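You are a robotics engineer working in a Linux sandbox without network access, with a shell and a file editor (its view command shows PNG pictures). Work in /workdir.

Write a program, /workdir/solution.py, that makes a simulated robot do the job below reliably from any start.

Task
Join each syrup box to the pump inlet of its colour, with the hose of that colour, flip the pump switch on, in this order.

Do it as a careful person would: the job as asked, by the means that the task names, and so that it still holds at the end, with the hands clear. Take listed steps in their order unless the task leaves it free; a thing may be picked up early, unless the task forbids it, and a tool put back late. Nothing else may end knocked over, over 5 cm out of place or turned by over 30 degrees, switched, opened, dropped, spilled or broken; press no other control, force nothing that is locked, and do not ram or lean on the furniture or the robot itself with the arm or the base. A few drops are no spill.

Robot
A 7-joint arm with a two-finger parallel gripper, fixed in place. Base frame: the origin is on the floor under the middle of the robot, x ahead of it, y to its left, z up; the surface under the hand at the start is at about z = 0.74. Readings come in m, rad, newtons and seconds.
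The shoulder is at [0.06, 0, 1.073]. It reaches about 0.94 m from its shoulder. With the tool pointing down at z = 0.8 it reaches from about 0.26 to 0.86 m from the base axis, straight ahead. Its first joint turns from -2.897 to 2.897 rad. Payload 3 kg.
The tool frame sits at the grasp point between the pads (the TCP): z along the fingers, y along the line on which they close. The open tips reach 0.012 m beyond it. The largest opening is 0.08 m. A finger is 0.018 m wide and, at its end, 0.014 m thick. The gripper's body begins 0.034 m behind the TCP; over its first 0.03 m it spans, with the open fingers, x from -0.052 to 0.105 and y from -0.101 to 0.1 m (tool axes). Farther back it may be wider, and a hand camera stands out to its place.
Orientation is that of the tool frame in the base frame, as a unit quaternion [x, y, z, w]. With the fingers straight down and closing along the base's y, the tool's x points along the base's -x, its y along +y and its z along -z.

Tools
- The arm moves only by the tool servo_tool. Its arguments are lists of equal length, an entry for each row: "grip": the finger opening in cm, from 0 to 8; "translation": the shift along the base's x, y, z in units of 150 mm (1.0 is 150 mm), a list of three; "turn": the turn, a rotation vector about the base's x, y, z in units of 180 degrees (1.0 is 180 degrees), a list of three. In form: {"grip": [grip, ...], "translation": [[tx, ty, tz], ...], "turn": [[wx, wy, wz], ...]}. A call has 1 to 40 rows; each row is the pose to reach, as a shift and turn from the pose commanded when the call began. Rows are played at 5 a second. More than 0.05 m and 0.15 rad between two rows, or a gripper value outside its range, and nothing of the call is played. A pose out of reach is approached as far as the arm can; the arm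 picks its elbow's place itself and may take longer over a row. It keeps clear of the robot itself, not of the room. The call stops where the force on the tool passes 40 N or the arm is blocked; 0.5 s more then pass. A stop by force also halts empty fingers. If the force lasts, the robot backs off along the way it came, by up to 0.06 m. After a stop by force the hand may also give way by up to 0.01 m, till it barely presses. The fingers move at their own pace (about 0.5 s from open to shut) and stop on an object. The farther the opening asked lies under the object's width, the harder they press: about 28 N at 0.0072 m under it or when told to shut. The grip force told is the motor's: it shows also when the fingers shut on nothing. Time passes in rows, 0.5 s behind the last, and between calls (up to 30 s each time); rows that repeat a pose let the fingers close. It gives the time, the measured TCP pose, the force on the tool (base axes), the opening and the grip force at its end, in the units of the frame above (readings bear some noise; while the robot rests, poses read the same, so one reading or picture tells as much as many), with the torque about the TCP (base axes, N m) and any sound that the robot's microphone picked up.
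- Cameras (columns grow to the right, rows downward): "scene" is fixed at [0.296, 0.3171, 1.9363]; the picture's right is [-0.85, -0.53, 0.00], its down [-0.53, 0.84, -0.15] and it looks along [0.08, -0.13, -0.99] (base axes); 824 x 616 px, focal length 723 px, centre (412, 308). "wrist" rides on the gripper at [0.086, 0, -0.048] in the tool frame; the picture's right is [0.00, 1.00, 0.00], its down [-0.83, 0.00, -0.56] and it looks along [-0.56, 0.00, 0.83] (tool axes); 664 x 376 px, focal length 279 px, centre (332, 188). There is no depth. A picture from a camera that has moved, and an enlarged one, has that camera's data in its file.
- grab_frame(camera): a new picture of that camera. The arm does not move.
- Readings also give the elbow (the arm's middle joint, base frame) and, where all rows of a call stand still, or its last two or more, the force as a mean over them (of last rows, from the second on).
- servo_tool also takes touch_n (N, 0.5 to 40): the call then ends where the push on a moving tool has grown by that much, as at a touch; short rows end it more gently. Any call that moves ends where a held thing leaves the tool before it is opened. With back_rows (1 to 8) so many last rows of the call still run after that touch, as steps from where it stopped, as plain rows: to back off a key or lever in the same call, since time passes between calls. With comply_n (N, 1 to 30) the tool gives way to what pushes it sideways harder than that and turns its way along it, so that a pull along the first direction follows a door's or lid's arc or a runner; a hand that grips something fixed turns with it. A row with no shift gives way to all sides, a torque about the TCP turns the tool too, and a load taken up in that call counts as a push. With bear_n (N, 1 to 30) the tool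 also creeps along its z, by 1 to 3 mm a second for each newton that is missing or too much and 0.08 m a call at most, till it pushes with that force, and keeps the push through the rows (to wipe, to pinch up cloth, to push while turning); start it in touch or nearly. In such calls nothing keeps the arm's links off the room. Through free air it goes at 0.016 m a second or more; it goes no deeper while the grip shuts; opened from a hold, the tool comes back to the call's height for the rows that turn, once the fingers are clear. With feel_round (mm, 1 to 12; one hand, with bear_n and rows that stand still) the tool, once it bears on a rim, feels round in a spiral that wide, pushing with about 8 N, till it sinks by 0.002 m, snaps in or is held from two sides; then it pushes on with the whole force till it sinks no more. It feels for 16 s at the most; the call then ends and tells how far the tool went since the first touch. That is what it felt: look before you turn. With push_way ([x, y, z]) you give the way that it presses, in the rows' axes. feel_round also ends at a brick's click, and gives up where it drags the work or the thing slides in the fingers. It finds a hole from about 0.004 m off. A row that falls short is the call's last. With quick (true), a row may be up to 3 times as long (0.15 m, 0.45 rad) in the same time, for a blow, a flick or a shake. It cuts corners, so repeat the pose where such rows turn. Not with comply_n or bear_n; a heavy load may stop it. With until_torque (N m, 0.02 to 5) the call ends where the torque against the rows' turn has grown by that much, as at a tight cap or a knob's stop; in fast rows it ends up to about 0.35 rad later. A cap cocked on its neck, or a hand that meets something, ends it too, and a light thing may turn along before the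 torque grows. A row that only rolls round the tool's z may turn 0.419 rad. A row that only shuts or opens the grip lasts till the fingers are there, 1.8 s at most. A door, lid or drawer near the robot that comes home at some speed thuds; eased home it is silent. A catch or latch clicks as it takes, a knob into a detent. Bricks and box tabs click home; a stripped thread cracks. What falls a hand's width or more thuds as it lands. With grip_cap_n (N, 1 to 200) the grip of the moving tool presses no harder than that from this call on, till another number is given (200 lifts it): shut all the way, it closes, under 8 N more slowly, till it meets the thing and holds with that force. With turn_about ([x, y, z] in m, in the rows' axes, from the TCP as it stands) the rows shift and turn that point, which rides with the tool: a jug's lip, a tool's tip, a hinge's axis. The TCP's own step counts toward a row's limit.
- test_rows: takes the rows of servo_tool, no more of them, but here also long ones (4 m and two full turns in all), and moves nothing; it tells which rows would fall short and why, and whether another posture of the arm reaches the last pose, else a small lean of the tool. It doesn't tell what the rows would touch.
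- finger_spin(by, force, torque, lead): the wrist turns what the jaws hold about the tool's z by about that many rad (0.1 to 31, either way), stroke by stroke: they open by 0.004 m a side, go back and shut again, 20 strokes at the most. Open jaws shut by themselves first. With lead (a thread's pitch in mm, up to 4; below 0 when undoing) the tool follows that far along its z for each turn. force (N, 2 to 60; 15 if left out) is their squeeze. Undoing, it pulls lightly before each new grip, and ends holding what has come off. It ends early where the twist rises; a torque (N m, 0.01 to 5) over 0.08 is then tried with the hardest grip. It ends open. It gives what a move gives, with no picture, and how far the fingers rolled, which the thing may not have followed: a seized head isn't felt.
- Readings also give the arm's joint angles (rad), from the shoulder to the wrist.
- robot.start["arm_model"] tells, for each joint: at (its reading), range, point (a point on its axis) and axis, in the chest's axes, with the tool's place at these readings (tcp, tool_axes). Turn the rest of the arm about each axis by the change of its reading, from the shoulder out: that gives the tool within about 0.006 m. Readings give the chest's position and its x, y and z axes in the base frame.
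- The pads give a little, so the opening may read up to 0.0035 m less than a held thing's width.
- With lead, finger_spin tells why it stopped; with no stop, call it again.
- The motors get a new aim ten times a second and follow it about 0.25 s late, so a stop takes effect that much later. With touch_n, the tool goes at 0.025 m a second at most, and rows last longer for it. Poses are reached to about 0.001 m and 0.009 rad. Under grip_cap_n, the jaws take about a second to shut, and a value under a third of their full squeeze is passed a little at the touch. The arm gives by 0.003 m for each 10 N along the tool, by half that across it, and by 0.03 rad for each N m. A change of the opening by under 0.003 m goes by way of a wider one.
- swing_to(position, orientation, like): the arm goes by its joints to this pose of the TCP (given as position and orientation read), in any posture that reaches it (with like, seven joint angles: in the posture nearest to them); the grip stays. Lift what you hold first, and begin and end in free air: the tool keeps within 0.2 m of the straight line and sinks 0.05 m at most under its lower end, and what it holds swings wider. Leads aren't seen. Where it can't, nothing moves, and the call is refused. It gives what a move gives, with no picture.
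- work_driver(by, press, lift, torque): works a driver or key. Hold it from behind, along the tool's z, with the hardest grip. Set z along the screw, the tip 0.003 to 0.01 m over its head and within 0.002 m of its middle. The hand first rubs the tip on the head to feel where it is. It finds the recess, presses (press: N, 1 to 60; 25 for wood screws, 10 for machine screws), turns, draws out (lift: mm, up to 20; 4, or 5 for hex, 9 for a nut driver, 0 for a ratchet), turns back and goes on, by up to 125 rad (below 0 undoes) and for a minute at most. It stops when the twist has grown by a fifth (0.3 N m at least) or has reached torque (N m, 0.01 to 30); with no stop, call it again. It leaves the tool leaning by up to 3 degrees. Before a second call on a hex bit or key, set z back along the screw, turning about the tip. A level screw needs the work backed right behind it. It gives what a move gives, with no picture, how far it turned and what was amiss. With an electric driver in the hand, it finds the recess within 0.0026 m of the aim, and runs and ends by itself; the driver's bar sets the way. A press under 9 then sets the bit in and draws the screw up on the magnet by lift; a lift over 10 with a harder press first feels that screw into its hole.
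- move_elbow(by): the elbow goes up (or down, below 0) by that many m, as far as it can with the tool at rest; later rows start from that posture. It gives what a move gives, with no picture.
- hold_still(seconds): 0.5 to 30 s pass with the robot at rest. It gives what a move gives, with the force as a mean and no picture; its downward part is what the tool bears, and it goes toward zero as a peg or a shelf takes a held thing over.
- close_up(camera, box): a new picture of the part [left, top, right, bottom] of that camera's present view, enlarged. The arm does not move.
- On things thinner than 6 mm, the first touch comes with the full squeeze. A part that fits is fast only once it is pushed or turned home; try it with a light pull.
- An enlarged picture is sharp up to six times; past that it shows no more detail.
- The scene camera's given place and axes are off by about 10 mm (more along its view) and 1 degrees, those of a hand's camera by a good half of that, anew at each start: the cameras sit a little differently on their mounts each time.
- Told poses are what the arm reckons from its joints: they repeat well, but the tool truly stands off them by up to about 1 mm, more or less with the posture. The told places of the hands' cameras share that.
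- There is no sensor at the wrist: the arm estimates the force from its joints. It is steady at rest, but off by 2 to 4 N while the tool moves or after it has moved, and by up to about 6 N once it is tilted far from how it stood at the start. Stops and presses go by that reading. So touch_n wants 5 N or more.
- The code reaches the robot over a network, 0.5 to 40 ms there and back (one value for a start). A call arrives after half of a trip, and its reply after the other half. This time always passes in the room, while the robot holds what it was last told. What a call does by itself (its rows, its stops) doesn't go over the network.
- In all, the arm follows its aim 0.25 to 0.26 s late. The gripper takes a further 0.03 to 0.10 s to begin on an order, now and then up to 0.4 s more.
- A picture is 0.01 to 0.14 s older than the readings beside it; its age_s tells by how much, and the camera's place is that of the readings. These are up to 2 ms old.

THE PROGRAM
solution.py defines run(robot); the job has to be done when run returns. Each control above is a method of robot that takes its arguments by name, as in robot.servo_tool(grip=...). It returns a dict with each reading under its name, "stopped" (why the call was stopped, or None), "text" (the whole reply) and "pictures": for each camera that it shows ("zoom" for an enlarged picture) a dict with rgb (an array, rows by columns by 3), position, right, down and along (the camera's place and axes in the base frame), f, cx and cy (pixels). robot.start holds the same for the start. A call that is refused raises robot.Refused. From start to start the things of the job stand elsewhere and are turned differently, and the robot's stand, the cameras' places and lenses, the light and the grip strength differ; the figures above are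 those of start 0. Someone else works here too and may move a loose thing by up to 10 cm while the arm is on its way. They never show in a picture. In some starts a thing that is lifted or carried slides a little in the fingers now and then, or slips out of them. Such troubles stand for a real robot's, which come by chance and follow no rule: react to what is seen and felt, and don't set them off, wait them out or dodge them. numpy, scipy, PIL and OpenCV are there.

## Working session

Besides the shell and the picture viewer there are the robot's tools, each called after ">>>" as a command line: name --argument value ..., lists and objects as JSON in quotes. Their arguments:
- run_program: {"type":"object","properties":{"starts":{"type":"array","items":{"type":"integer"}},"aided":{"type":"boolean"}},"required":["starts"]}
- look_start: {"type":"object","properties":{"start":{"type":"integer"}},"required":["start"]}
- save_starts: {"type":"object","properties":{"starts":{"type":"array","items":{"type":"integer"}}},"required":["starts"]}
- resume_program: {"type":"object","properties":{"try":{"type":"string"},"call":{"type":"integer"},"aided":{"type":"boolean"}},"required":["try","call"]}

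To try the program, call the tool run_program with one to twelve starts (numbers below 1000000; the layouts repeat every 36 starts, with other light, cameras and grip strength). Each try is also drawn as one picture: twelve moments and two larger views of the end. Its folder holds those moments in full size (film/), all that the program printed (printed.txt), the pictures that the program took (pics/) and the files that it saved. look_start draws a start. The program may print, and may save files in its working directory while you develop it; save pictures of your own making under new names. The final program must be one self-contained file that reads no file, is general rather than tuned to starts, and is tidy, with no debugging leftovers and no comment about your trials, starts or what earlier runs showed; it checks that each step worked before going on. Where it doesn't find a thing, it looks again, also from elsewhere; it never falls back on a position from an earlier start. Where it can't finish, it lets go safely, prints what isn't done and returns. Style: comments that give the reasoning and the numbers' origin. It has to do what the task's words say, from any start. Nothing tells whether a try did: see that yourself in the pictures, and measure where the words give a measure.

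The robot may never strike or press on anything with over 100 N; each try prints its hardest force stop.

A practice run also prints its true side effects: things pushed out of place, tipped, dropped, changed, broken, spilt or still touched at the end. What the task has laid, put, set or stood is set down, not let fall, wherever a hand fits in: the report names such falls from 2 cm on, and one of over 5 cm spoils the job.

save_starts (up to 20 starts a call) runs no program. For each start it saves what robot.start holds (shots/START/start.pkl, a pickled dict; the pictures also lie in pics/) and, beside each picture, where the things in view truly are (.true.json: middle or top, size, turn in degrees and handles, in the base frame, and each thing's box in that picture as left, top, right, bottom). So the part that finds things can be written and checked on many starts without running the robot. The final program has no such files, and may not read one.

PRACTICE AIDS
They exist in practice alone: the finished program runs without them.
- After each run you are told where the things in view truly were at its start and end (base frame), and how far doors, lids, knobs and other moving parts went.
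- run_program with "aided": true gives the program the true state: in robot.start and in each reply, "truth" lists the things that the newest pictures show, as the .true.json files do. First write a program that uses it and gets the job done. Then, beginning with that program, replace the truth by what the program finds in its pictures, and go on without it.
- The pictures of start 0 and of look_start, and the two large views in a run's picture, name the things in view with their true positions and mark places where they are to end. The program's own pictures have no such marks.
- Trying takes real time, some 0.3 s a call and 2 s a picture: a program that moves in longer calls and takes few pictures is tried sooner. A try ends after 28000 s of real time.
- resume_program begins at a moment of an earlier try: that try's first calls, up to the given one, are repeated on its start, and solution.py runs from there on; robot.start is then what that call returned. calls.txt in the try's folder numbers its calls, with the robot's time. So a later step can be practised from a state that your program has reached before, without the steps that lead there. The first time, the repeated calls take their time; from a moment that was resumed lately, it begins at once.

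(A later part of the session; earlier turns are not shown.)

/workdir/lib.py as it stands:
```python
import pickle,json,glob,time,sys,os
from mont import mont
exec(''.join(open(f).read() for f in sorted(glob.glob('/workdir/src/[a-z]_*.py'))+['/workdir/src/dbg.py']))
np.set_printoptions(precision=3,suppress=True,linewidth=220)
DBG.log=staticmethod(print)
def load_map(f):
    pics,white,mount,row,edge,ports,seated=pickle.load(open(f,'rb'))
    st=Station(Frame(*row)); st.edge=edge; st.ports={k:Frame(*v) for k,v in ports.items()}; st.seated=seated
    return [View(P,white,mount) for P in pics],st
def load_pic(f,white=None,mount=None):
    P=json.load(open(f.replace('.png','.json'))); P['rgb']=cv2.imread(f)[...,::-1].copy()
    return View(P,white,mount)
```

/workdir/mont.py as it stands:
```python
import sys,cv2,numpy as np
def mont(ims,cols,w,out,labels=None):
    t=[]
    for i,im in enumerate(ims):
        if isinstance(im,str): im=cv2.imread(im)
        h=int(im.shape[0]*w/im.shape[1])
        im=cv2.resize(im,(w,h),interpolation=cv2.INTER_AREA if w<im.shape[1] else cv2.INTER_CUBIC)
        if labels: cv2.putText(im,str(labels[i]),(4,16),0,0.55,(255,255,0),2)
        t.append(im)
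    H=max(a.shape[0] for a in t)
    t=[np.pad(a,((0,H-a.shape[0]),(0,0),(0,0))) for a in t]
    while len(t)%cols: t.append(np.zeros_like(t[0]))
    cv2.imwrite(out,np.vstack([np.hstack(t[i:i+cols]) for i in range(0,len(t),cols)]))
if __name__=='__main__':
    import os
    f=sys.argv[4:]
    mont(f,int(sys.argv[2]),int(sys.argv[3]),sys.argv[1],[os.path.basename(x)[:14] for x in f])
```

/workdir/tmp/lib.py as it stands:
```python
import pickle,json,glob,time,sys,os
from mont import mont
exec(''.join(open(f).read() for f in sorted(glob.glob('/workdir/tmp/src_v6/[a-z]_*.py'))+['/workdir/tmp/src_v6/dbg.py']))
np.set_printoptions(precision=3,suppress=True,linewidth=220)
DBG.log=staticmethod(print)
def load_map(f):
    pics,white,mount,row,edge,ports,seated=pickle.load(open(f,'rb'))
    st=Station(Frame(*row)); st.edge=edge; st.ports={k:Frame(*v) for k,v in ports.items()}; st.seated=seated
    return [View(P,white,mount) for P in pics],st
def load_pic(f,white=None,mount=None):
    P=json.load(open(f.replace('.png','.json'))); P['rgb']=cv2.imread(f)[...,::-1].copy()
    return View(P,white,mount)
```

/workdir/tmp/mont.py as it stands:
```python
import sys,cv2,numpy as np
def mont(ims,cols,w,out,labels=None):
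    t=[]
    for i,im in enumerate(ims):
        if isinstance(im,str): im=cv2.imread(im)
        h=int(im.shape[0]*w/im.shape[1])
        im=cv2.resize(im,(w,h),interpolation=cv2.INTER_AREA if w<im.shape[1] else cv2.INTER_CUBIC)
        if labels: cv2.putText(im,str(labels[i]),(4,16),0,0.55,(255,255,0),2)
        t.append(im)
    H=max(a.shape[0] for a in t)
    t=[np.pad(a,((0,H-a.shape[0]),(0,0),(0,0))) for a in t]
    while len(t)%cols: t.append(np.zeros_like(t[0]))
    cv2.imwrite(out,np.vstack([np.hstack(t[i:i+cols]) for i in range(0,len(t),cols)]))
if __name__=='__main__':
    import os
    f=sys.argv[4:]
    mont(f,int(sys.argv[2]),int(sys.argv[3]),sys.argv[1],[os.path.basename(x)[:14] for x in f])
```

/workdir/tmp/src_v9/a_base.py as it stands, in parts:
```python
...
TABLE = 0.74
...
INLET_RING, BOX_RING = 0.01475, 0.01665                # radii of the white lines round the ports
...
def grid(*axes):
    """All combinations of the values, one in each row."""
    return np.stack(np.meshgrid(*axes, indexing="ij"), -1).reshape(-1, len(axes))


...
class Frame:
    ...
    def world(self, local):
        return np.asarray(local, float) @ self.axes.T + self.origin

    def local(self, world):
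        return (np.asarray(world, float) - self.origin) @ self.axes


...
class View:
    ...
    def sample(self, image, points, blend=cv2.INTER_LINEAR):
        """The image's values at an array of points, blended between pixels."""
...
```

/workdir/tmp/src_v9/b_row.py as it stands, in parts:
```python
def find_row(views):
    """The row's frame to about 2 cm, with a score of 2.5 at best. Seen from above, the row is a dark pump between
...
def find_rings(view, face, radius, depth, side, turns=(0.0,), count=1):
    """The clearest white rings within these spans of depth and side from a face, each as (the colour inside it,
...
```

>>> run_program --starts '[110,96,100,77,79,83,86,89,92,103,106,109]'

```text
start 110: the program ran to its end; ended at 1453 s after 870 calls; force stops 0; side effects: none; picture: runs/040_start110/film.png
truly, at the start (base frame, m): brown hose middle [0.076, 0.498, 0.744]; brown hose plug middle [-0.05, 0.624, 0.748], turned 46.0 degrees; brown hose plug middle [0.207, 0.377, 0.748], turned -134.0 degrees; orange hose middle [0.449, 0.244, 0.748]; orange hose plug middle [0.325, 0.372, 0.749], turned 41.0 degrees; orange hose plug middle [0.588, 0.135, 0.748], turned -127.0 degrees; red hose middle [0.069, 0.591, 0.744]; red hose plug middle [-0.056, 0.719, 0.748], turned 45.0 degrees; red hose plug middle [0.198, 0.469, 0.748], turned -135.0 degrees; green hose middle [0.375, 0.165, 0.744]; green hose plug middle [0.239, 0.281, 0.748], turned 51.0 degrees; green hose plug middle [0.515, 0.055, 0.748], turned -129.0 degrees; blue hose middle [0.098, 0.638, 0.744]; blue hose plug middle [-0.032, 0.76, 0.748], turned 48.0 degrees; blue hose plug middle [0.233, 0.522, 0.748], turned -132.0 degrees; yellow hose middle [0.366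, 0.273, 0.745]
truly, at the end (base frame, m): brown hose middle [0.168, 0.511, 0.776]; brown hose plug middle [0.142, 0.654, 0.785], turned -45.0 degrees; brown hose plug middle [0.312, 0.483, 0.785], turned -47.0 degrees; orange hose middle [0.367, 0.311, 0.77]; orange hose plug middle [0.342, 0.454, 0.785], turned -43.0 degrees; orange hose plug middle [0.507, 0.286, 0.784], turned -47.0 degrees; red hose middle [0.108, 0.574, 0.771]; red hose plug middle [0.069, 0.719, 0.785], turned -44.0 degrees; red hose plug middle [0.255, 0.539, 0.785], turned -47.0 degrees; green hose middle [0.423, 0.25, 0.775]; green hose plug middle [0.398, 0.397, 0.785], turned -43.0 degrees; green hose plug middle [0.568, 0.204, 0.785], turned -58.0 degrees; blue hose middle [0.174, 0.478, 0.769]; blue hose plug middle [0.206, 0.59, 0.785], turned -45.0 degrees; blue hose plug middle [0.285, 0.511, 0.785], turned -46.0 degrees; yellow hose middle [0.352, 0.313, 0.777]
All six hoses are joined and the pump is on.

start 96: the program ran to its end; ended at 1058 s after 652 calls; force stops 0; side effects: none; picture: runs/040_start96/film.png
truly, at the start (base frame, m): brown hose middle [0.532, 0.462, 0.744]; brown hose plug middle [0.544, 0.64, 0.748], turned -2.0 degrees; brown hose plug middle [0.528, 0.284, 0.748], turned 178.0 degrees; orange hose middle [0.588, -0.049, 0.744]; orange hose plug middle [0.587, 0.129, 0.748], turned 2.0 degrees; orange hose plug middle [0.596, -0.227, 0.748], turned -179.0 degrees; red hose middle [0.629, 0.462, 0.744]; red hose plug middle [0.623, 0.639, 0.748], turned 3.0 degrees; red hose plug middle [0.642, 0.284, 0.748], turned -177.0 degrees; green hose middle [0.488, -0.111, 0.748]; green hose plug middle [0.515, 0.062, 0.749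], turned -13.0 degrees; green hose plug middle [0.502, -0.286, 0.748], turned -171.0 degrees; blue hose middle [0.604, 0.356, 0.75]; blue hose plug middle [0.582, 0.533, 0.748], turned 9.0 degrees; blue hose plug middle [0.635, 0.181, 0.748], turned -172.0 degrees; yellow hose middle [0.446, -0.04, 0.744]
truly, at the end (base frame, m): brown hose middle [0.58, 0.29, 0.779]; brown hose plug middle [0.662, 0.411, 0.785], turned -89.0 degrees; brown hose plug middle [0.663, 0.17, 0.785], turned -91.0 degrees; orange hose middle [0.584, 0.009, 0.769]; orange hose plug middle [0.662, 0.129, 0.785], turned -89.0 degrees; orange hose plug middle [0.663, -0.112, 0.785], turned -92.0 degrees; red hose middle [0.582, 0.376, 0.773]; red hose plug middle [0.662, 0.501, 0.785], turned -89.0 degrees; red hose plug middle [0.663, 0.251, 0.785], turned -92.0 degrees; green hose middle [0.579, -0.072, 0.767]; green hose plug middle [0.663, 0.049, 0.785], turned -88.0 degrees; green hose plug middle [0.646, -0.218, 0.785], turned -108.0 degrees; blue hose middle [0.562, 0.27, 0.769]; blue hose plug middle [0.662, 0.321, 0.785], turned -89.0 degrees; blue hose plug middle [0.663, 0.21, 0.785], turned -91.0 degrees; yellow hose middle [0.581, 0.006, 0.77]
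All six hoses are joined and the pump is on.

start 100: the program ran to its end; ended at 986 s after 605 calls; force stops 1, the hardest at 40 N; side effects: none; picture: runs/040_start100/film.png
truly, at the start (base frame, m): brown hose middle [0.444, 0.479, 0.744]; brown hose plug middle [0.441, 0.657, 0.748], turned 2.0 degrees; brown hose plug middle [0.454, 0.301, 0.748], turned -178.0 degrees; orange hose middle [0.558, -0.043, 0.744]; orange hose plug middle [0.575, 0.134, 0.748], turned -5.0 degrees; orange hose plug middle [0.547, -0.221, 0.748], turned 175.0 degrees; red hose middle [0.539, 0.503, 0.746]; red hose plug middle [0.506, 0.68, 0.748], turned 14.0 degrees; red hose plug middle [0.595, 0.335, 0.748], turned -166.0 degrees; green hose middle [0.454, -0.101, 0.746]; green hose plug middle [0.457, 0.077, 0.748], turned 1.0 degrees; green hose plug middle [0.466, -0.28, 0.748], turned -179.0 degrees; blue hose middle [0.526, 0.419, 0.744]; blue hose plug middle [0.545, 0.596, 0.748], turned -5.0 degrees; blue hose plug middle [0.514, 0.241, 0.748], turned 175.0 degrees; yellow hose middle [0.478, 0.018, 0.744]
truly, at the end (base frame, m): brown hose middle [0.53, 0.341, 0.778]; brown hose plug middle [0.613, 0.462, 0.785], turned -90.0 degrees; brown hose plug middle [0.612, 0.22, 0.785], turned -91.0 degrees; orange hose middle [0.531, 0.058, 0.768]; orange hose plug middle [0.612, 0.179, 0.785], turned -89.0 degrees; orange hose plug middle [0.613, -0.062, 0.785], turned -91.0 degrees; red hose middle [0.532, 0.426, 0.768]; red hose plug middle [0.613, 0.552, 0.785], turned -89.0 degrees; red hose plug middle [0.613, 0.301, 0.785], turned -92.0 degrees; green hose middle [0.526, -0.025, 0.774]; green hose plug middle [0.612, 0.099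, 0.785], turned -88.0 degrees; green hose plug middle [0.596, -0.156, 0.785], turned -97.0 degrees; blue hose middle [0.511, 0.32, 0.767]; blue hose plug middle [0.612, 0.372, 0.785], turned -89.0 degrees; blue hose plug middle [0.613, 0.26, 0.785], turned -91.0 degrees; yellow hose middle [0.51, 0.084, 0.773]
All six hoses are joined and the pump is on.

start 77: the program ran to its end; ended at 1331 s after 862 calls; force stops 0; side effects: none; picture: runs/040_start77/film.png
truly, at the start (base frame, m): brown hose middle [-0.015, 0.539, 0.744]; brown hose plug middle [-0.143, 0.663, 0.748], turned 47.0 degrees; brown hose plug middle [0.118, 0.42, 0.748], turned -133.0 degrees; orange hose middle [0.452, 0.277, 0.744]; orange hose plug middle [0.332, 0.409, 0.748], turned 43.0 degrees; orange hose plug middle [0.576, 0.15, 0.748], turned -137.0 degrees; red hose middle [0.067, 0.564, 0.744]; red hose plug middle [-0.064, 0.684, 0.748], turned 49.0 degrees; red hose plug middle [0.203, 0.449, 0.748], turned -131.0 degrees; green hose middle [0.345, 0.204, 0.744]; green hose plug middle [0.205, 0.314, 0.748], turned 53.0 degrees; green hose plug middle [0.49, 0.1, 0.748], turned -127.0 degrees; blue hose middle [0.104, 0.629, 0.744]; blue hose plug middle [-0.032, 0.744, 0.748], turned 51.0 degrees; blue hose plug middle [0.244, 0.519, 0.748], turned -129.0 degrees; yellow hose middle [0.398, 0.262, 0.744]
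truly, at the end (base frame, m): brown hose middle [0.134, 0.546, 0.775]; brown hose plug middle [0.107, 0.688, 0.785], turned -43.0 degrees; brown hose plug middle [0.277, 0.518, 0.785], turned -47.0 degrees; orange hose middle [0.333, 0.345, 0.778]; orange hose plug middle [0.306, 0.489, 0.785], turned -43.0 degrees; orange hose plug middle [0.476, 0.319, 0.785], turned -47.0 degrees; red hose middle [0.076, 0.608, 0.771]; red hose plug middle [0.043, 0.752, 0.785], turned -44.0 degrees; red hose plug middle [0.22, 0.574, 0.785], turned -47.0 degrees; green hose middle [0.385, 0.279, 0.776]; green hose plug middle [0.363, 0.432, 0.785], turned -43.0 degrees; green hose plug middle [0.529, 0.234, 0.785], turned -45.0 degrees; blue hose middle [0.136, 0.515, 0.771]; blue hose plug middle [0.17, 0.626, 0.785], turned -45.0 degrees; blue hose plug middle [0.25, 0.547, 0.785], turned -45.0 degrees; yellow hose middle [0.326, 0.338, 0.774]
All six hoses are joined and the pump is on.

start 79: the program ran to its end; ended at 949 s after 595 calls; force stops 0; side effects: none; picture: runs/040_start79/film.png
truly, at the start (base frame, m): brown hose middle [0.44, 0.522, 0.744]; brown hose plug middle [0.421, 0.699, 0.748], turned 7.0 degrees; brown hose plug middle [0.467, 0.346, 0.748], turned -173.0 degrees; orange hose middle [0.569, -0.03, 0.744]; orange hose plug middle [0.551, 0.147, 0.748], turned 7.0 degrees; orange hose plug middle [0.593, -0.206, 0.748], turned -173.0 degrees; red hose middle [0.513, 0.455, 0.744]; red hose plug middle [0.517, 0.633, 0.748], turned 0.0 degrees; red hose plug middle [0.516, 0.277, 0.748], turned 180.0 degrees; green hose middle [0.44, 0.05, 0.744]; green hose plug middle [0.468, 0.226, 0.748], turned -8.0 degrees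; green hose plug middle [0.418, -0.126, 0.748], turned 172.0 degrees; blue hose middle [0.582, 0.459, 0.744]; blue hose plug middle [0.579, 0.637, 0.748], turned 2.0 degrees; blue hose plug middle [0.592, 0.281, 0.748], turned -178.0 degrees; yellow hose middle [0.496, -0.011, 0.744]
truly, at the end (base frame, m): brown hose middle [0.531, 0.392, 0.775]; brown hose plug middle [0.612, 0.512, 0.785], turned -88.0 degrees; brown hose plug middle [0.613, 0.271, 0.785], turned -92.0 degrees; orange hose middle [0.53, 0.108, 0.779]; orange hose plug middle [0.613, 0.229, 0.785], turned -88.0 degrees; orange hose plug middle [0.613, -0.012, 0.785], turned -91.0 degrees; red hose middle [0.526, 0.474, 0.772]; red hose plug middle [0.594, 0.604, 0.785], turned -88.0 degrees; red hose plug middle [0.613, 0.351, 0.785], turned -91.0 degrees; green hose middle [0.533, 0.025, 0.776]; green hose plug middle [0.612, 0.149, 0.785], turned -88.0 degrees; green hose plug middle [0.612, -0.101, 0.785], turned -92.0 degrees; blue hose middle [0.51, 0.368, 0.771]; blue hose plug middle [0.613, 0.422, 0.785], turned -90.0 degrees; blue hose plug middle [0.613, 0.31, 0.785], turned -91.0 degrees; yellow hose middle [0.511, 0.135, 0.765]
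All six hoses are joined and the pump is on.

start 83: the program ran to its end; ended at 1075 s after 668 calls; force stops 0; side effects: none; picture: runs/040_start83/film.png
truly, at the start (base frame, m): brown hose middle [0.003, 0.531, 0.744]; brown hose plug middle [-0.107, 0.671, 0.748], turned 39.0 degrees; brown hose plug middle [0.119, 0.396, 0.748], turned -141.0 degrees; orange hose middle [0.465, 0.28, 0.744]; orange hose plug middle [0.35, 0.416, 0.748], turned 42.0 degrees; orange hose plug middle [0.586, 0.149, 0.748], turned -138.0 degrees; red hose middle [0.082, 0.538, 0.744]; red hose plug middle [-0.042, 0.665, 0.748], turned 45.0 degrees; red hose plug middle [0.211, 0.415, 0.748], turned -135.0 degrees; green hose middle [0.377, 0.194, 0.744]; green hose plug middle [0.249, 0.319, 0.748], turned 47.0 degrees; green hose plug middle [0.51, 0.076, 0.748], turned -133.0 degrees; blue hose middle [0.137, 0.583, 0.744]; blue hose plug middle [0.008, 0.707, 0.748], turned 47.0 degrees; blue hose plug middle [0.269, 0.464, 0.748], turned -133.0 degrees; yellow hose middle [0.395, 0.264, 0.744]
truly, at the end (base frame, m): brown hose middle [0.171, 0.513, 0.774]; brown hose plug middle [0.142, 0.653, 0.785], turned -43.0 degrees; brown hose plug middle [0.312, 0.483, 0.785], turned -47.0 degrees; orange hose middle [0.368, 0.307, 0.779]; orange hose plug middle [0.341, 0.453, 0.785], turned -43.0 degrees; orange hose plug middle [0.512, 0.283, 0.785], turned -45.0 degrees; red hose middle [0.127, 0.576, 0.765]; red hose plug middle [0.072, 0.716, 0.785], turned -42.0 degrees; red hose plug middle [0.256, 0.539, 0.785], turned -45.0 degrees; green hose middle [0.432, 0.267, 0.779]; green hose plug middle [0.398, 0.397, 0.785], turned -43.0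 degrees; green hose plug middle [0.568, 0.219, 0.785], turned -62.0 degrees; blue hose middle [0.159, 0.513, 0.77]; blue hose plug middle [0.205, 0.591, 0.785], turned -48.0 degrees; blue hose plug middle [0.284, 0.511, 0.785], turned -45.0 degrees; yellow hose middle [0.337, 0.316, 0.763]
All six hoses are joined and the pump is on.

start 86: the program ran to its end; ended at 2101 s after 1380 calls; force stops 1, the hardest at 40 N; side effects: none; picture: runs/040_start86/film.png
truly, at the start (base frame, m): brown hose middle [0.002, 0.581, 0.744]; brown hose plug middle [-0.121, 0.71, 0.748], turned 45.0 degrees; brown hose plug middle [0.13, 0.458, 0.748], turned -135.0 degrees; orange hose middle [0.399, 0.402, 0.745]; orange hose plug middle [0.273, 0.527, 0.748], turned 47.0 degrees; orange hose plug middle [0.534, 0.286, 0.748], turned -130.0 degrees; red hose middle [0.002, 0.673, 0.744]; red hose plug middle [-0.136, 0.785, 0.748], turned 52.0 degrees; red hose plug middle [0.145, 0.567, 0.748], turned -128.0 degrees; green hose middle [0.38, 0.253, 0.744]; green hose plug middle [0.249, 0.374, 0.748], turned 48.0 degrees; green hose plug middle [0.515, 0.137, 0.748], turned -132.0 degrees; blue hose middle [0.09, 0.692, 0.744]; blue hose plug middle [-0.032, 0.822, 0.748], turned 44.0 degrees; blue hose plug middle [0.216, 0.567, 0.748], turned -136.0 degrees; yellow hose middle [0.462, 0.332, 0.746]
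truly, at the end (base frame, m): brown hose middle [0.138, 0.618, 0.771]; brown hose plug middle [0.107, 0.759, 0.785], turned -43.0 degrees; brown hose plug middle [0.278, 0.589, 0.785], turned -46.0 degrees; orange hose middle [0.336, 0.424, 0.79]; orange hose plug middle [0.478, 0.389, 0.785], turned -44.0 degrees; orange hose plug middle [0.306, 0.56, 0.785], turned -45.0 degrees; red hose middle [0.089, 0.68, 0.763]; red hose plug middle [0.044, 0.823, 0.785], turned -42.0 degrees; red hose plug middle [0.221, 0.644, 0.784], turned -44.0 degrees; green hose middle [0.381, 0.361, 0.774]; green hose plug middle [0.363, 0.504, 0.785], turned -44.0 degrees; green hose plug middle [0.525, 0.311, 0.785], turned -51.0 degrees; blue hose middle [0.125, 0.622, 0.764]; blue hose plug middle [0.17, 0.697, 0.785], turned -48.0 degrees; blue hose plug middle [0.249, 0.617, 0.784], turned -46.0 degrees; yellow hose middle [0.307, 0.416, 0.779]
All six hoses are joined and the pump is on.

start 89: the program ran to its end; ended at 49 s after 39 calls; force stops 0; side effects: none; picture: runs/040_start89/film.png
truly, at the start (base frame, m): brown hose middle [0.474, -0.056, 0.744]; brown hose plug middle [0.612, 0.056, 0.748], turned -50.0 degrees; brown hose plug middle [0.34, -0.173, 0.748], turned 130.0 degrees; orange hose middle [0.276, -0.453, 0.744]; orange hose plug middle [0.422, -0.35, 0.748], turned -54.0 degrees; orange hose plug middle [0.135, -0.561, 0.748], turned 126.0 degrees; red hose middle [0.662, -0.041, 0.744]; red hose plug middle [0.827, 0.029, 0.748], turned -63.0 degrees; red hose plug middle [0.51, -0.134, 0.748], turned 117.0 degrees; green hose middle [0.189, -0.38, 0.744]; green hose plug middle [0.327, -0.268, 0.748], turned -50.0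 degrees; green hose plug middle [0.055, -0.498, 0.748], turned 130.0 degrees; blue hose middle [0.586, -0.147, 0.744]; blue hose plug middle [0.726, -0.037, 0.748], turned -51.0 degrees; blue hose plug middle [0.451, -0.264, 0.748], turned 130.0 degrees; yellow hose middle [0.239, -0.401, 0.744]
truly, at the end (base frame, m): brown hose middle [0.474, -0.056, 0.744]; brown hose plug middle [0.612, 0.056, 0.748], turned -50.0 degrees; brown hose plug middle [0.34, -0.173, 0.748], turned 130.0 degrees; orange hose middle [0.276, -0.453, 0.744]; orange hose plug middle [0.422, -0.35, 0.748], turned -54.0 degrees; orange hose plug middle [0.135, -0.561, 0.748], turned 126.0 degrees; red hose middle [0.662, -0.041, 0.744]; red hose plug middle [0.827, 0.029, 0.748], turned -63.0 degrees; red hose plug middle [0.51, -0.134, 0.748], turned 117.0 degrees; green hose middle [0.189, -0.38, 0.744]; green hose plug middle [0.327, -0.268, 0.748], turned -50.0 degrees; green hose plug middle [0.055, -0.498, 0.748], turned 130.0 degrees; blue hose middle [0.586, -0.147, 0.744]; blue hose plug middle [0.726, -0.037, 0.748], turned -51.0 degrees; blue hose plug middle [0.451, -0.264, 0.748], turned 130.0 degrees; yellow hose middle [0.239, -0.401, 0.744]
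Stopped: not all inlets were found
Not done: the red hose at its inlet, the red hose at its box, the brown hose at its inlet, the brown hose at its box, the orange hose at its inlet, the orange hose at its box, the yellow hose at its inlet, the yellow hose at its box, the green hose at its inlet, the green hose at its box, the blue hose at its inlet, the blue hose at its box, the pump switch

start 92: the program ran to its end; ended at 1012 s after 660 calls; force stops 1, the hardest at 40 N; side effects: none; picture: runs/040_start92/film.png
truly, at the start (base frame, m): brown hose middle [0.006, 0.542, 0.744]; brown hose plug middle [-0.128, 0.659, 0.748], turned 50.0 degrees; brown hose plug middle [0.144, 0.43, 0.748], turned -130.0 degrees; orange hose middle [0.459, 0.29, 0.744]; orange hose plug middle [0.33, 0.412, 0.748], turned 48.0 degrees; orange hose plug middle [0.593, 0.172, 0.748], turned -133.0 degrees; red hose middle [0.067, 0.587, 0.744]; red hose plug middle [-0.057, 0.716, 0.748], turned 45.0 degrees; red hose plug middle [0.197, 0.463, 0.748], turned -133.0 degrees; green hose middle [0.303, 0.221, 0.744]; green hose plug middle [0.176, 0.346, 0.748], turned 47.0 degrees; green hose plug middle [0.435, 0.101, 0.748], turned -133.0 degrees; blue hose middle [0.121, 0.601, 0.744]; blue hose plug middle [-0.011, 0.721, 0.748], turned 50.0 degrees; blue hose plug middle [0.254, 0.483, 0.748], turned -132.0 degrees; yellow hose middle [0.393, 0.249, 0.744]
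truly, at the end (base frame, m): brown hose middle [0.134, 0.545, 0.778]; brown hose plug middle [0.106, 0.688, 0.785], turned -44.0 degrees; brown hose plug middle [0.278, 0.518, 0.785], turned -46.0 degrees; orange hose middle [0.333, 0.345, 0.779]; orange hose plug middle [0.307, 0.489, 0.785], turned -43.0 degrees; orange hose plug middle [0.476, 0.318, 0.785], turned -46.0 degrees; red hose middle [0.072, 0.606, 0.771]; red hose plug middle [0.027, 0.75, 0.785], turned -39.0 degrees; red hose plug middle [0.22, 0.575, 0.785], turned -47.0 degrees; green hose middle [0.394, 0.288, 0.777]; green hose plug middle [0.363, 0.432, 0.785], turned -43.0 degrees; green hose plug middle [0.541, 0.255, 0.785], turned -47.0 degrees; blue hose middle [0.138, 0.514, 0.767]; blue hose plug middle [0.171, 0.625, 0.785], turned -44.0 degrees; blue hose plug middle [0.249, 0.546, 0.785], turned -46.0 degrees; yellow hose middle [0.301, 0.35, 0.764]
All six hoses are joined and the pump is on.

start 103: the program ran to its end; ended at 1212 s after 737 calls; force stops 1, the hardest at 40 N; side effects: none; picture: runs/040_start103/film.png
truly, at the start (base frame, m): brown hose middle [0.051, 0.608, 0.744]; brown hose plug middle [-0.066, 0.742, 0.748], turned 42.0 degrees; brown hose plug middle [0.173, 0.478, 0.748], turned -138.0 degrees; orange hose middle [0.509, 0.344, 0.744]; orange hose plug middle [0.375, 0.462, 0.748], turned 50.0 degrees; orange hose plug middle [0.646, 0.231, 0.748], turned -130.0 degrees; red hose middle [0.142, 0.647, 0.744]; red hose plug middle [0.012, 0.77, 0.748], turned 48.0 degrees; red hose plug middle [0.276, 0.53, 0.748], turned -132.0 degrees; green hose middle [0.334, 0.367, 0.745]; green hose plug middle [0.231, 0.511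, 0.748], turned 35.0 degrees; green hose plug middle [0.453, 0.236, 0.748], turned -137.0 degrees; blue hose middle [0.163, 0.687, 0.744]; blue hose plug middle [0.03, 0.806, 0.748], turned 49.0 degrees; blue hose plug middle [0.299, 0.572, 0.748], turned -131.0 degrees; yellow hose middle [0.422, 0.301, 0.747]
truly, at the end (base frame, m): brown hose middle [0.205, 0.616, 0.775]; brown hose plug middle [0.177, 0.76, 0.784], turned -44.0 degrees; brown hose plug middle [0.348, 0.589, 0.785], turned -46.0 degrees; orange hose middle [0.405, 0.418, 0.772]; orange hose plug middle [0.377, 0.56, 0.785], turned -43.0 degrees; orange hose plug middle [0.547, 0.39, 0.785], turned -47.0 degrees; red hose middle [0.147, 0.678, 0.772]; red hose plug middle [0.114, 0.823, 0.785], turned -43.0 degrees; red hose plug middle [0.292, 0.646, 0.785], turned -47.0 degrees; green hose middle [0.468, 0.372, 0.765]; green hose plug middle [0.433, 0.504, 0.785], turned -44.0 degrees; green hose plug middle [0.611, 0.327, 0.785], turned -48.0 degrees; blue hose middle [0.209, 0.585, 0.766]; blue hose plug middle [0.241, 0.696, 0.785], turned -44.0 degrees; blue hose plug middle [0.32, 0.617, 0.785], turned -46.0 degrees; yellow hose middle [0.411, 0.403, 0.767]
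All six hoses are joined and the pump is on.

start 106: the program ran to its end; ended at 1293 s after 788 calls; force stops 1, the hardest at 40 N; side effects: none; picture: runs/040_start106/film.png
truly, at the start (base frame, m): brown hose middle [0.563, 0.091, 0.744]; brown hose plug middle [0.7, 0.205, 0.748], turned -50.0 degrees; brown hose plug middle [0.43, -0.028, 0.748], turned 131.0 degrees; orange hose middle [0.324, -0.327, 0.744]; orange hose plug middle [0.442, -0.194, 0.748], turned -41.0 degrees; orange hose plug middle [0.211, -0.465, 0.748], turned 139.0 degrees; red hose middle [0.651, 0.094, 0.744]; red hose plug middle [0.781, 0.219, 0.748], turned -44.0 degrees; red hose plug middle [0.519, -0.028, 0.748], turned 130.0 degrees; green hose middle [0.234, -0.251, 0.744]; green hose plug middle [0.368, -0.135, 0.748], turned -48.0 degrees; blue hose middle [0.633, -0.012, 0.744]; blue hose plug middle [0.753, 0.118, 0.748], turned -41.0 degrees; blue hose plug middle [0.519, -0.145, 0.748], turned 138.0 degrees; yellow hose middle [0.313, -0.262, 0.744]; yellow hose plug middle [0.441, -0.139, 0.748], turned -45.0 degrees
truly, at the end (base frame, m): brown hose middle [0.581, -0.027, 0.777]; brown hose plug middle [0.724, 0.0, 0.785], turned -134.0 degrees; brown hose plug middle [0.554, -0.171, 0.785], turned -137.0 degrees; orange hose middle [0.381, -0.227, 0.773]; orange hose plug middle [0.524, -0.2, 0.785], turned -133.0 degrees; orange hose plug middle [0.355, -0.371, 0.785], turned -137.0 degrees; red hose middle [0.644, 0.03, 0.771]; red hose plug middle [0.788, 0.063, 0.784], turned -134.0 degrees; red hose plug middle [0.61, -0.114, 0.785], turned -137.0 degrees; green hose middle [0.324, -0.287, 0.773]; green hose plug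 middle [0.468, -0.257, 0.785], turned -133.0 degrees; green hose plug middle [0.281, -0.434, 0.785], turned -142.0 degrees; blue hose middle [0.549, -0.031, 0.767]; blue hose plug middle [0.661, -0.064, 0.785], turned -134.0 degrees; blue hose plug middle [0.581, -0.142, 0.785], turned -135.0 degrees; yellow hose middle [0.385, -0.196, 0.769]
All six hoses are joined and the pump is on.

start 109: the program ran to its end; ended at 1554 s after 971 calls; force stops 2, the hardest at 40 N; side effects: none; picture: runs/040_start109/film.png
truly, at the start (base frame, m): brown hose middle [0.04, 0.509, 0.744]; brown hose plug middle [-0.091, 0.632, 0.748], turned 49.0 degrees; brown hose plug middle [0.172, 0.387, 0.748], turned -135.0 degrees; orange hose middle [0.504, 0.24, 0.744]; orange hose plug middle [0.36, 0.344, 0.748], turned 55.0 degrees; orange hose plug middle [0.652, 0.141, 0.748], turned -125.0 degrees; red hose middle [0.109, 0.532, 0.744]; red hose plug middle [-0.023, 0.653, 0.748], turned 51.0 degrees; red hose plug middle [0.241, 0.41, 0.748], turned -133.0 degrees; green hose middle [0.399, 0.183, 0.744]; green hose plug middle [0.281, 0.317, 0.748], turned 42.0 degrees; green hose plug middle [0.523, 0.054, 0.748], turned -137.0 degrees; blue hose middle [0.146, 0.562, 0.744]; blue hose plug middle [0.019, 0.687, 0.748], turned 46.0 degrees; blue hose plug middle [0.277, 0.442, 0.748], turned -134.0 degrees; yellow hose middle [0.411, 0.227, 0.744]
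truly, at the end (base frame, m): brown hose middle [0.17, 0.511, 0.776]; brown hose plug middle [0.142, 0.653, 0.785], turned -43.0 degrees; brown hose plug middle [0.313, 0.483, 0.785], turned -47.0 degrees; orange hose middle [0.376, 0.308, 0.773]; orange hose plug middle [0.342, 0.454, 0.785], turned -43.0 degrees; orange hose plug middle [0.512, 0.282, 0.784], turned -46.0 degrees; red hose middle [0.11, 0.571, 0.771]; red hose plug middle [0.079, 0.717, 0.785], turned -44.0 degrees; red hose plug middle [0.256, 0.54, 0.785], turned -47.0 degrees; green hose middle [0.435, 0.265, 0.767]; green hose plug middle [0.397, 0.396, 0.785], turned -44.0 degrees; green hose plug middle [0.575, 0.21, 0.785], turned -49.0 degrees; blue hose middle [0.168, 0.481, 0.771]; blue hose plug middle [0.206, 0.59, 0.785], turned -45.0 degrees; blue hose plug middle [0.284, 0.51, 0.785], turned -45.0 degrees; yellow hose middle [0.372, 0.302, 0.773]
All six hoses are joined and the pump is on.
```

```bash
cd /workdir; ls runs/040_start89 runs/040_start89/pics | head -80 | tr '\n' ' '; cat runs/040_start89/calls.txt | tr '\n' ';'; python3 - <<'EOF'
from lib import *
d='runs/040_start89'
sc,row=find_row([load_pic(d+'/pics/000_scene.png'),load_pic(d+'/pics/000_wrist.png')]); print(sc,row.origin,np.degrees(row.yaw))
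w=sorted(glob.glob(d+'/pics/*wrist.png'))
fs=sorted(glob.glob(d+'/pics/*zoom.png'))[:12]
mont([d+'/pics/000_scene.png',d+'/pics/000_wrist.png']+w[1:3]+fs[:8],4,400,'tmp/m.png')
EOF
```

```text
runs/040_start89: calls.txt film film.png pics printed.txt solution.py  runs/040_start89/pics: 000_scene.json 000_scene.png 000_wrist.json 000_wrist.png 003_wrist.json 003_wrist.png 004_zoom.json 004_zoom.png 007_zoom.json 007_zoom.png 010_zoom.json 010_zoom.png 013_zoom.json 013_zoom.png 019_zoom.json 019_zoom.png 021_zoom.json 021_zoom.png 024_zoom.json 024_zoom.png 027_zoom.json 027_zoom.png 033_zoom.json 033_zoom.png 035_zoom.json 035_zoom.png 038_zoom.json 038_zoom.png 041_zoom.json 041_zoom.png 1 1.0 s servo_tool;2 4.9 s swing_to;3 5.0 s grab_frame;4 5.0 s close_up;5 7.6 s swing_to;6 7.6 s close_up;7 10.4 s swing_to;8 10.5 s close_up;9 12.4 s swing_to;10 13.6 s servo_tool;11 13.6 s close_up;12 14.4 s servo_tool;13 15.2 s servo_tool;14 18.8 s servo_tool;15 20.6 s swing_to;16 20.6 s close_up;17 23.2 s swing_to;18 23.2 s close_up;19 25.9 s swing_to;20 26.0 s close_up;21 27.8 s swing_to;22 29.0 s servo_tool;23 29.0 s close_up;24 29.9 s servo_tool;25 30.6 s servo_tool;26 34.5 s servo_tool;27 36.3 s swing_to;28 36.3 s close_up;29 38.9 s swing_to;30 38.9 s close_up;31 41.9 s swing_to;32 41.9 s close_up;33 43.7 s swing_to;34 44.8 s servo_tool;35 44.9 s close_up;36 45.7 s servo_tool;37 46.4 s servo_tool;38 47.6 s servo_tool;39 49.0 s swing_to;1.5856476 [ 0.49 -0.24  0.  ] -46.0
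```

View /workdir/tmp/m.png

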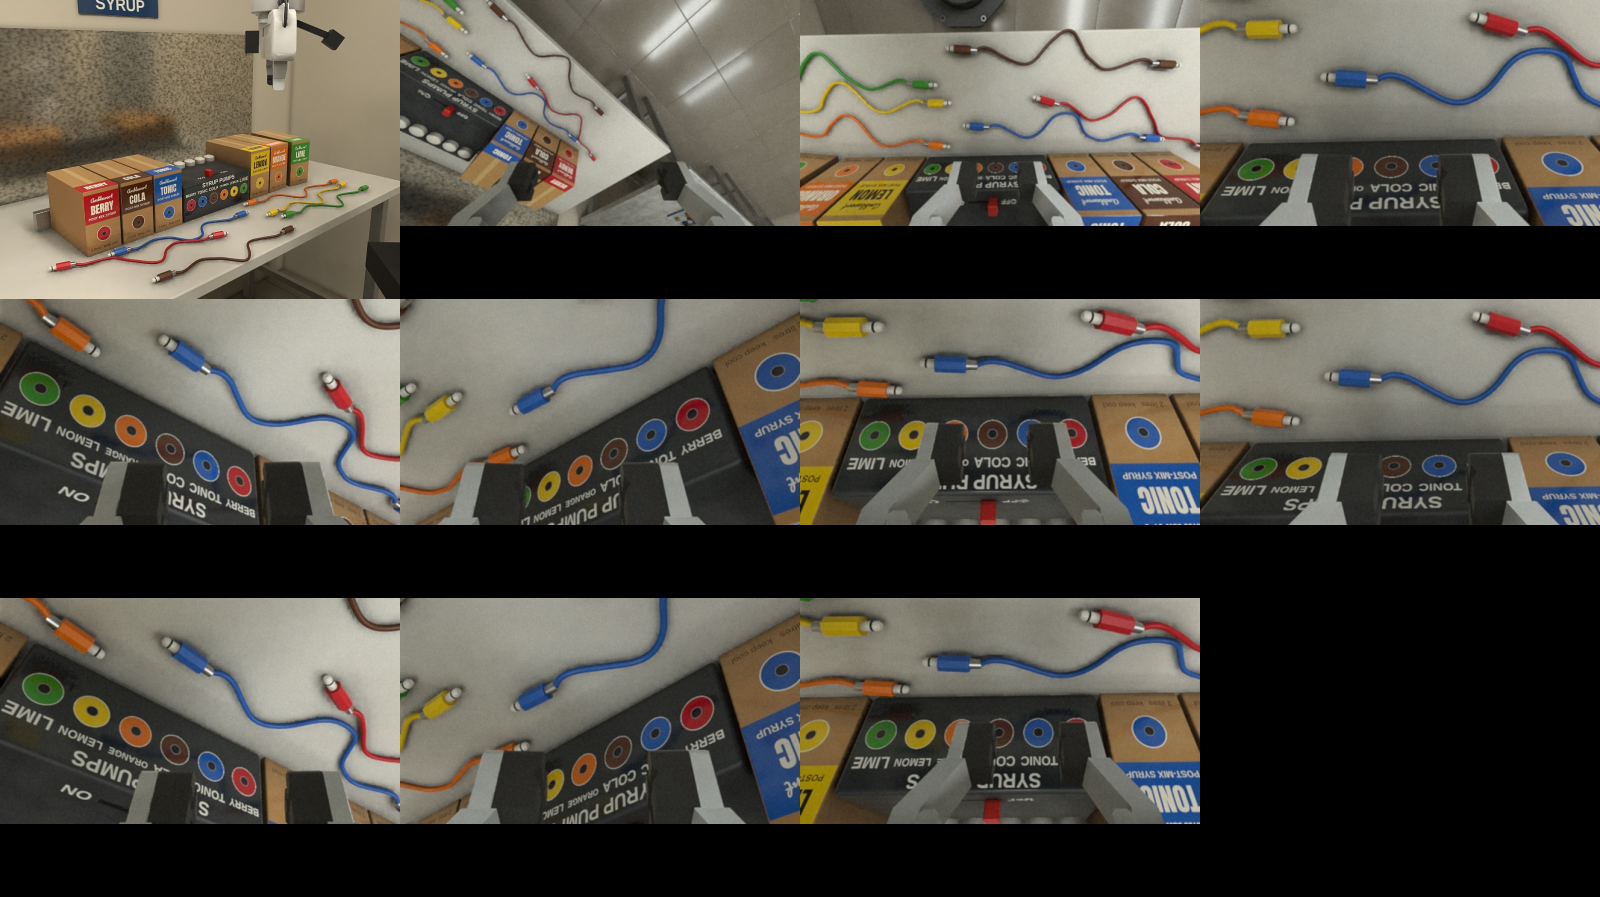

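```bash
cd /workdir && for s in 100 86 92 103 106 109; do echo == $s; ls runs/040_start$s | tr '\n' ' '; grep -n -i "stop\|force\|thud\|pop" runs/040_start$s/calls.txt | head -5; done; head -5 runs/040_start100/calls.txt; grep -h "40 N\|passed" runs/03[159]_*/log.txt | cut -c1-220 | head -20; grep -oh "\] stopped[^0-9]*[0-9]*: .\{40\}" runs/03[159]_*/log.txt | sed 's/row [0-9]*//' | sort | uniq -c
```

```text
== 100
calls.txt film film.png pics printed.txt solution.py == 86
calls.txt film film.png pics printed.txt solution.py == 92
calls.txt film film.png pics printed.txt solution.py == 103
calls.txt film film.png pics printed.txt solution.py == 106
calls.txt film film.png pics printed.txt solution.py == 109
calls.txt film film.png pics printed.txt solution.py 1 1.2 s servo_tool
2 5.6 s swing_to
3 5.6 s grab_frame
4 5.7 s close_up
5 7.7 s swing_to
  t801.3 [0.3962, 0.5082, 0.7639] [131.0, -0.3, -0.5] F [1.2, -0.1, 5.6] w 0.0304 q [1.0, 0.7, 0.0, 2.0, -0.1, 0.5, -1.3] stopped in row 1: the force on the tool passed its limit at 40 N (the readi  
  t28.8 [0.482, -0.0568, 0.8317] [0.4, 35.1, 0.5] F [0.1, -0.2, 1.7] w 0.0 q [1.4, -0.8, -1.9, 2.6, -2.4, 0.4, 1.5] stopped in row 10: the force on the tool passed its limit at 40 N (the read  
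  t1385.2 [0.6027, 0.0351, 0.8472] [20.1, 24.8, 0.3] F [0.0, -1.4, 0.2] w 0.0053 q [-1.1, 0.7, 1.0, 2.3, -1.5, 0.3, 0.7] stopped in row 1: the force on the tool passed its limit at 40 N (the readi pop, thud 
  t1765.0 [0.5989, -0.0311, 0.78] [26.0, 24.6, -0.0] F [2.1, 0.4, -0.6] w 0.0059 q [0.1, 0.5, -0.0, 2.2, 1.6, 0.2, -2.0] stopped in row 1: the force on the tool passed its limit at 40 N (the readi pop 
      9 ] stopped in : it sank and bears again, or is held from
      1 ] stopped in : the arm was blocked (arm near the robot'
    269 ] stopped in : the force on the tool changed by as much
      4 ] stopped in : the force on the tool passed its limit a
```

```bash
cd /workdir && python3 - <<'EOF'
from lib import *
d='runs/040_start89'
sc,row=find_row([load_pic(d+'/pics/000_scene.png'),load_pic(d+'/pics/000_wrist.png')]); print(sc,row.origin,np.degrees(row.yaw))
view=load_pic(d+'/pics/003_wrist.png')
table = row.world(grid(np.linspace(-0.19, -0.06, 20), np.linspace(-0.25, 0.25, 50), [TABLE])); white=np.median(view.sample(view.rgb, table), 0); print(white)
for f in sorted(glob.glob(d+'/pics/*zoom.png'))[:4]:
    v=load_pic(f,white)
    for span in (0.05,0.09):
        print(f[-12:],span,[(c,np.round(row.local(fr.origin)[:2]*1e3).tolist(),len(p)) for c,fr,p in find_rings(v,row,INLET_RING,(-span,span),(-0.15,0.15),count=8)])
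print(json.load(open(d+'/pics/000_scene.json')))
EOF
python3 - <<'EOF'
import json,glob,numpy as np
for k in range(36):
    j=json.load(open(glob.glob(f'/workdir/shots/{k}/pics/*scene.json')[0])); print(k,np.round(j['position'],2),np.round(j['along'],2),round(j['f']))
EOF
ls shots/0 shots/0/pics; cat shots/17/pics/*scene.true.json | head -c 1500
```

```text
1.5856476 [ 0.49 -0.24  0.  ] -46.0
[163. 159. 145.]
004_zoom.png 0.05 [('blue', [48.0, 135.0], 60), ('blue', [48.0, 66.0], 24), ('blue', [36.0, 9.0], 19), (None, [38.0, -96.0], 19), ('blue', [36.0, -25.0], 20)]
004_zoom.png 0.09 [('green', [54.0, -123.0], 60), ('brown', [52.0, -9.0], 60), ('blue', [48.0, 135.0], 60), ('blue', [50.0, 30.0], 36), (None, [52.0, -46.0], 22), ('blue', [66.0, 11.0], 35), ('blue', [82.0, -12.0], 19), ('blue', [52.0, -82.0], 25)]
007_zoom.png 0.05 [('red', [48.0, 62.0], 60), ('blue', [48.0, 24.0], 60), ('green', [48.0, -115.0], 34), ('blue', [30.0, -7.0], 21), (None, [46.0, -63.0], 30), ('blue', [30.0, -42.0], 20), ('yellow', [26.0, 83.0], 11), ('yellow', [44.0, -142.0], 15)]
007_zoom.png 0.09 [('yellow', [54.0, -87.0], 60), ('brown', [52.0, -12.0], 60), ('blue', [52.0, 27.0], 60), ('orange', [52.0, -49.0], 60), ('red', [50.0, 63.0], 60), ('green', [54.0, -124.0], 60), ('blue', [76.0, -60.0], 30), (None, [78.0, -102.0], 29)]
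010_zoom.png 0.05 [('blue', [48.0, 35.0], 60), ('brown', [48.0, -3.0], 60), ('red', [46.0, 72.0], 60), ('blue', [46.0, 140.0], 54), ('orange', [48.0, -40.0], 60), ('yellow', [48.0, -78.0], 60), ('blue', [26.0, 62.0], 20), ('blue', [-30.0, -10.0], 9)]
010_zoom.png 0.09 [('blue', [48.0, 35.0], 60), ('brown', [48.0, -3.0], 60), ('red', [46.0, 72.0], 60), ('yellow', [50.0, -79.0], 60), ('orange', [50.0, -42.0], 60), ('blue', [46.0, 140.0], 54), ('blue', [70.0, 45.0], 34), ('brown', [80.0, 126.0], 24)]
013_zoom.png 0.05 [('blue', [40.0, 129.0], 60), ('brown', [44.0, -7.0], 60), ('yellow', [46.0, -79.0], 43), ('green', [48.0, -118.0], 60), (None, [44.0, 30.0], 35), ('red', [42.0, 63.0], 42), (None, [46.0, -45.0], 34), ('yellow', [-48.0, -82.0], 19)]
013_zoom.png 0.09 [('blue', [40.0, 129.0], 60), ('brown', [44.0, -7.0], 60), ('yellow', [46.0, -79.0], 43), ('green', [48.0, -119.0], 60), (None, [44.0, 30.0], 35), ('red', [42.0, 63.0], 42), (None, [46.0, -45.0], 34), ('blue', [88.0, 12.0], 34)]
{'position': [0.4834, 0.7794, 1.1773], 'right': [-0.9985, -0.054, 0.0], 'down': [-0.0133, 0.2458, -0.9692], 'along': [0.0523, -0.9678, -0.2461], 'f': 839.8, 'cx': 412.0, 'cy': 308.0, 'age_s': 0.038}
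0 [0.3  0.32 1.94] [ 0.08 -0.13 -0.99] 723
1 [0.45 0.36 1.93] [-0.13  0.01 -0.99] 744
2 [-0.69  0.45  1.33] [ 0.9   0.04 -0.44] 846
3 [0.04 0.32 1.86] [ 0.4  -0.02 -0.92] 841
4 [ 0.42 -0.06  1.94] [ 0.04  0.26 -0.97] 846
5 [0.07 0.57 1.91] [ 0.17 -0.07 -0.98] 586
6 [0.56 0.02 1.9 ] [-0.09  0.16 -0.98] 715
7 [0.26 0.07 1.94] [ 0.23  0.14 -0.96] 846
8 [0.17 0.38 1.91] [ 0.17  0.11 -0.98] 761
9 [0.16 0.52 1.91] [ 0.1  -0.03 -0.99] 674
10 [-0.24  0.54  1.68] [ 0.65 -0.26 -0.71] 809
11 [-0.24  0.39  2.21] [ 0.31  0.01 -0.95] 846
12 [0.07 0.47 2.18] [ 0.32 -0.21 -0.92] 846
13 [0.59 0.4  1.92] [-0.05 -0.16 -0.99] 640
14 [-0.04  0.28  2.28] [ 0.18  0.15 -0.97] 846
15 [ 0.19 -0.08  1.91] [ 0.23  0.19 -0.96] 819
16 [ 0.48 -0.01  1.91] [ 0.01  0.19 -0.98] 640
17 [ 0.39 -0.33  2.32] [ 0.03  0.05 -1.  ] 845
18 [0.13 0.55 1.87] [ 0.29 -0.26 -0.92] 712
19 [0.59 0.17 1.93] [-0.11 -0.08 -0.99] 846
20 [0.23 0.02 1.86] [-0.    0.35 -0.94] 765
21 [0.62 0.25 1.94] [-0.08 -0.11 -0.99] 666
22 [-0.1   0.36  1.88] [ 0.34  0.08 -0.94] 785
23 [0.24 0.22 1.88] [ 0.19 -0.35 -0.92] 839
24 [0.31 0.18 1.93] [ 0.24 -0.01 -0.97] 817
25 [ 0.48 -0.07  2.29] [ 0.02  0.13 -0.99] 828
26 [0.66 0.13 1.96] [-0.07 -0.04 -1.  ] 846
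27 [ 0.16 -0.18  1.92] [ 0.29 -0.15 -0.95] 846
28 [0.43 0.11 1.97] [ 0.05  0.06 -1.  ] 771
29 [0.49 0.25 1.97] [-0.05 -0.09 -1.  ] 683
30 [ 0.6  -0.12  1.93] [-0.16 -0.06 -0.99] 716
31 [0.45 0.47 1.92] [-0.13  0.02 -0.99] 715
32 [0.24 0.11 1.95] [ 0.21 -0.01 -0.98] 831
33 [0.17 0.33 1.92] [ 0.23 -0.07 -0.97] 846
34 [0.66 0.15 1.89] [-0.1  -0.22 -0.97] 660
35 [0.2  0.5  1.88] [ 0.24 -0.24 -0.94] 817
shots/0:
pics
start.pkl

shots/0/pics:
000_scene.json
000_scene.png
000_scene.true.json
000_wrist.json
000_wrist.png
000_wrist.true.json
{"time_s": 0.0, "things": [{"name": "brown hose", "centre": [0.474, -0.056, 0.744], "corners": [[0.594, 0.04, 0.748], [0.358, -0.158, 0.748], [0.358, -0.158, 0.748], [0.594, 0.04, 0.748]], "top_z": 0.748, "box": [355, 131, 405, 205]}, {"name": "brown hose plug", "centre": [0.612, 0.056, 0.748], "size": [0.016, 0.016, 0.052], "yaw": -50.0, "tilt": 90, "foot_top_z": [0.74, 0.756], "box": [402, 106, 414, 133]}, {"name": "brown hose plug", "centre": [0.34, -0.173, 0.748], "size": [0.016, 0.016, 0.052], "yaw": 130.0, "tilt": 90, "foot_top_z": [0.74, 0.756], "box": [342, 288, 353, 311]}, {"name": "orange hose", "centre": [0.276, -0.453, 0.744], "corners": [[0.402, -0.365, 0.748], [0.154, -0.547, 0.748], [0.154, -0.547, 0.748], [0.402, -0.365, 0.748]], "top_z": 0.748, "box": [365, 367, 430, 522]}, {"name": "orange hose plug", "centre": [0.422, -0.35, 0.748], "size": [0.016, 0.016, 0.052], "yaw": -54.0, "tilt": 90, "foot_top_z": [0.74, 0.756], "box": [428, 342, 442, 369]}, {"name": "orange hose plug", "centre": [0.135, -0.561, 0.748], "size": [0.016, 0.016, 0.052], "yaw": 126.0, "tilt": 90, "foot_top_z": [0.74, 0.756], "box": [356, 521, 370, 549]}, {"name": "red hose", "centre": [0.662, -0.041, 0.744], "corners": [[0.806, 0.018, 0.748], [0.532, -0.123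, 0.748], [0.532, -0.123, 0.748], [0.806, 0.018, 0.748]], "top_z": 0.748, "box": [420, 83, 505, 221]}, {"name": "red hose plug", "centre": [0.827, 0.029, 0.748], "size": [0.016, 0.016, 0.052], "yaw": -63.0, "tilt": 90, "foot_top_z": [0.7
```

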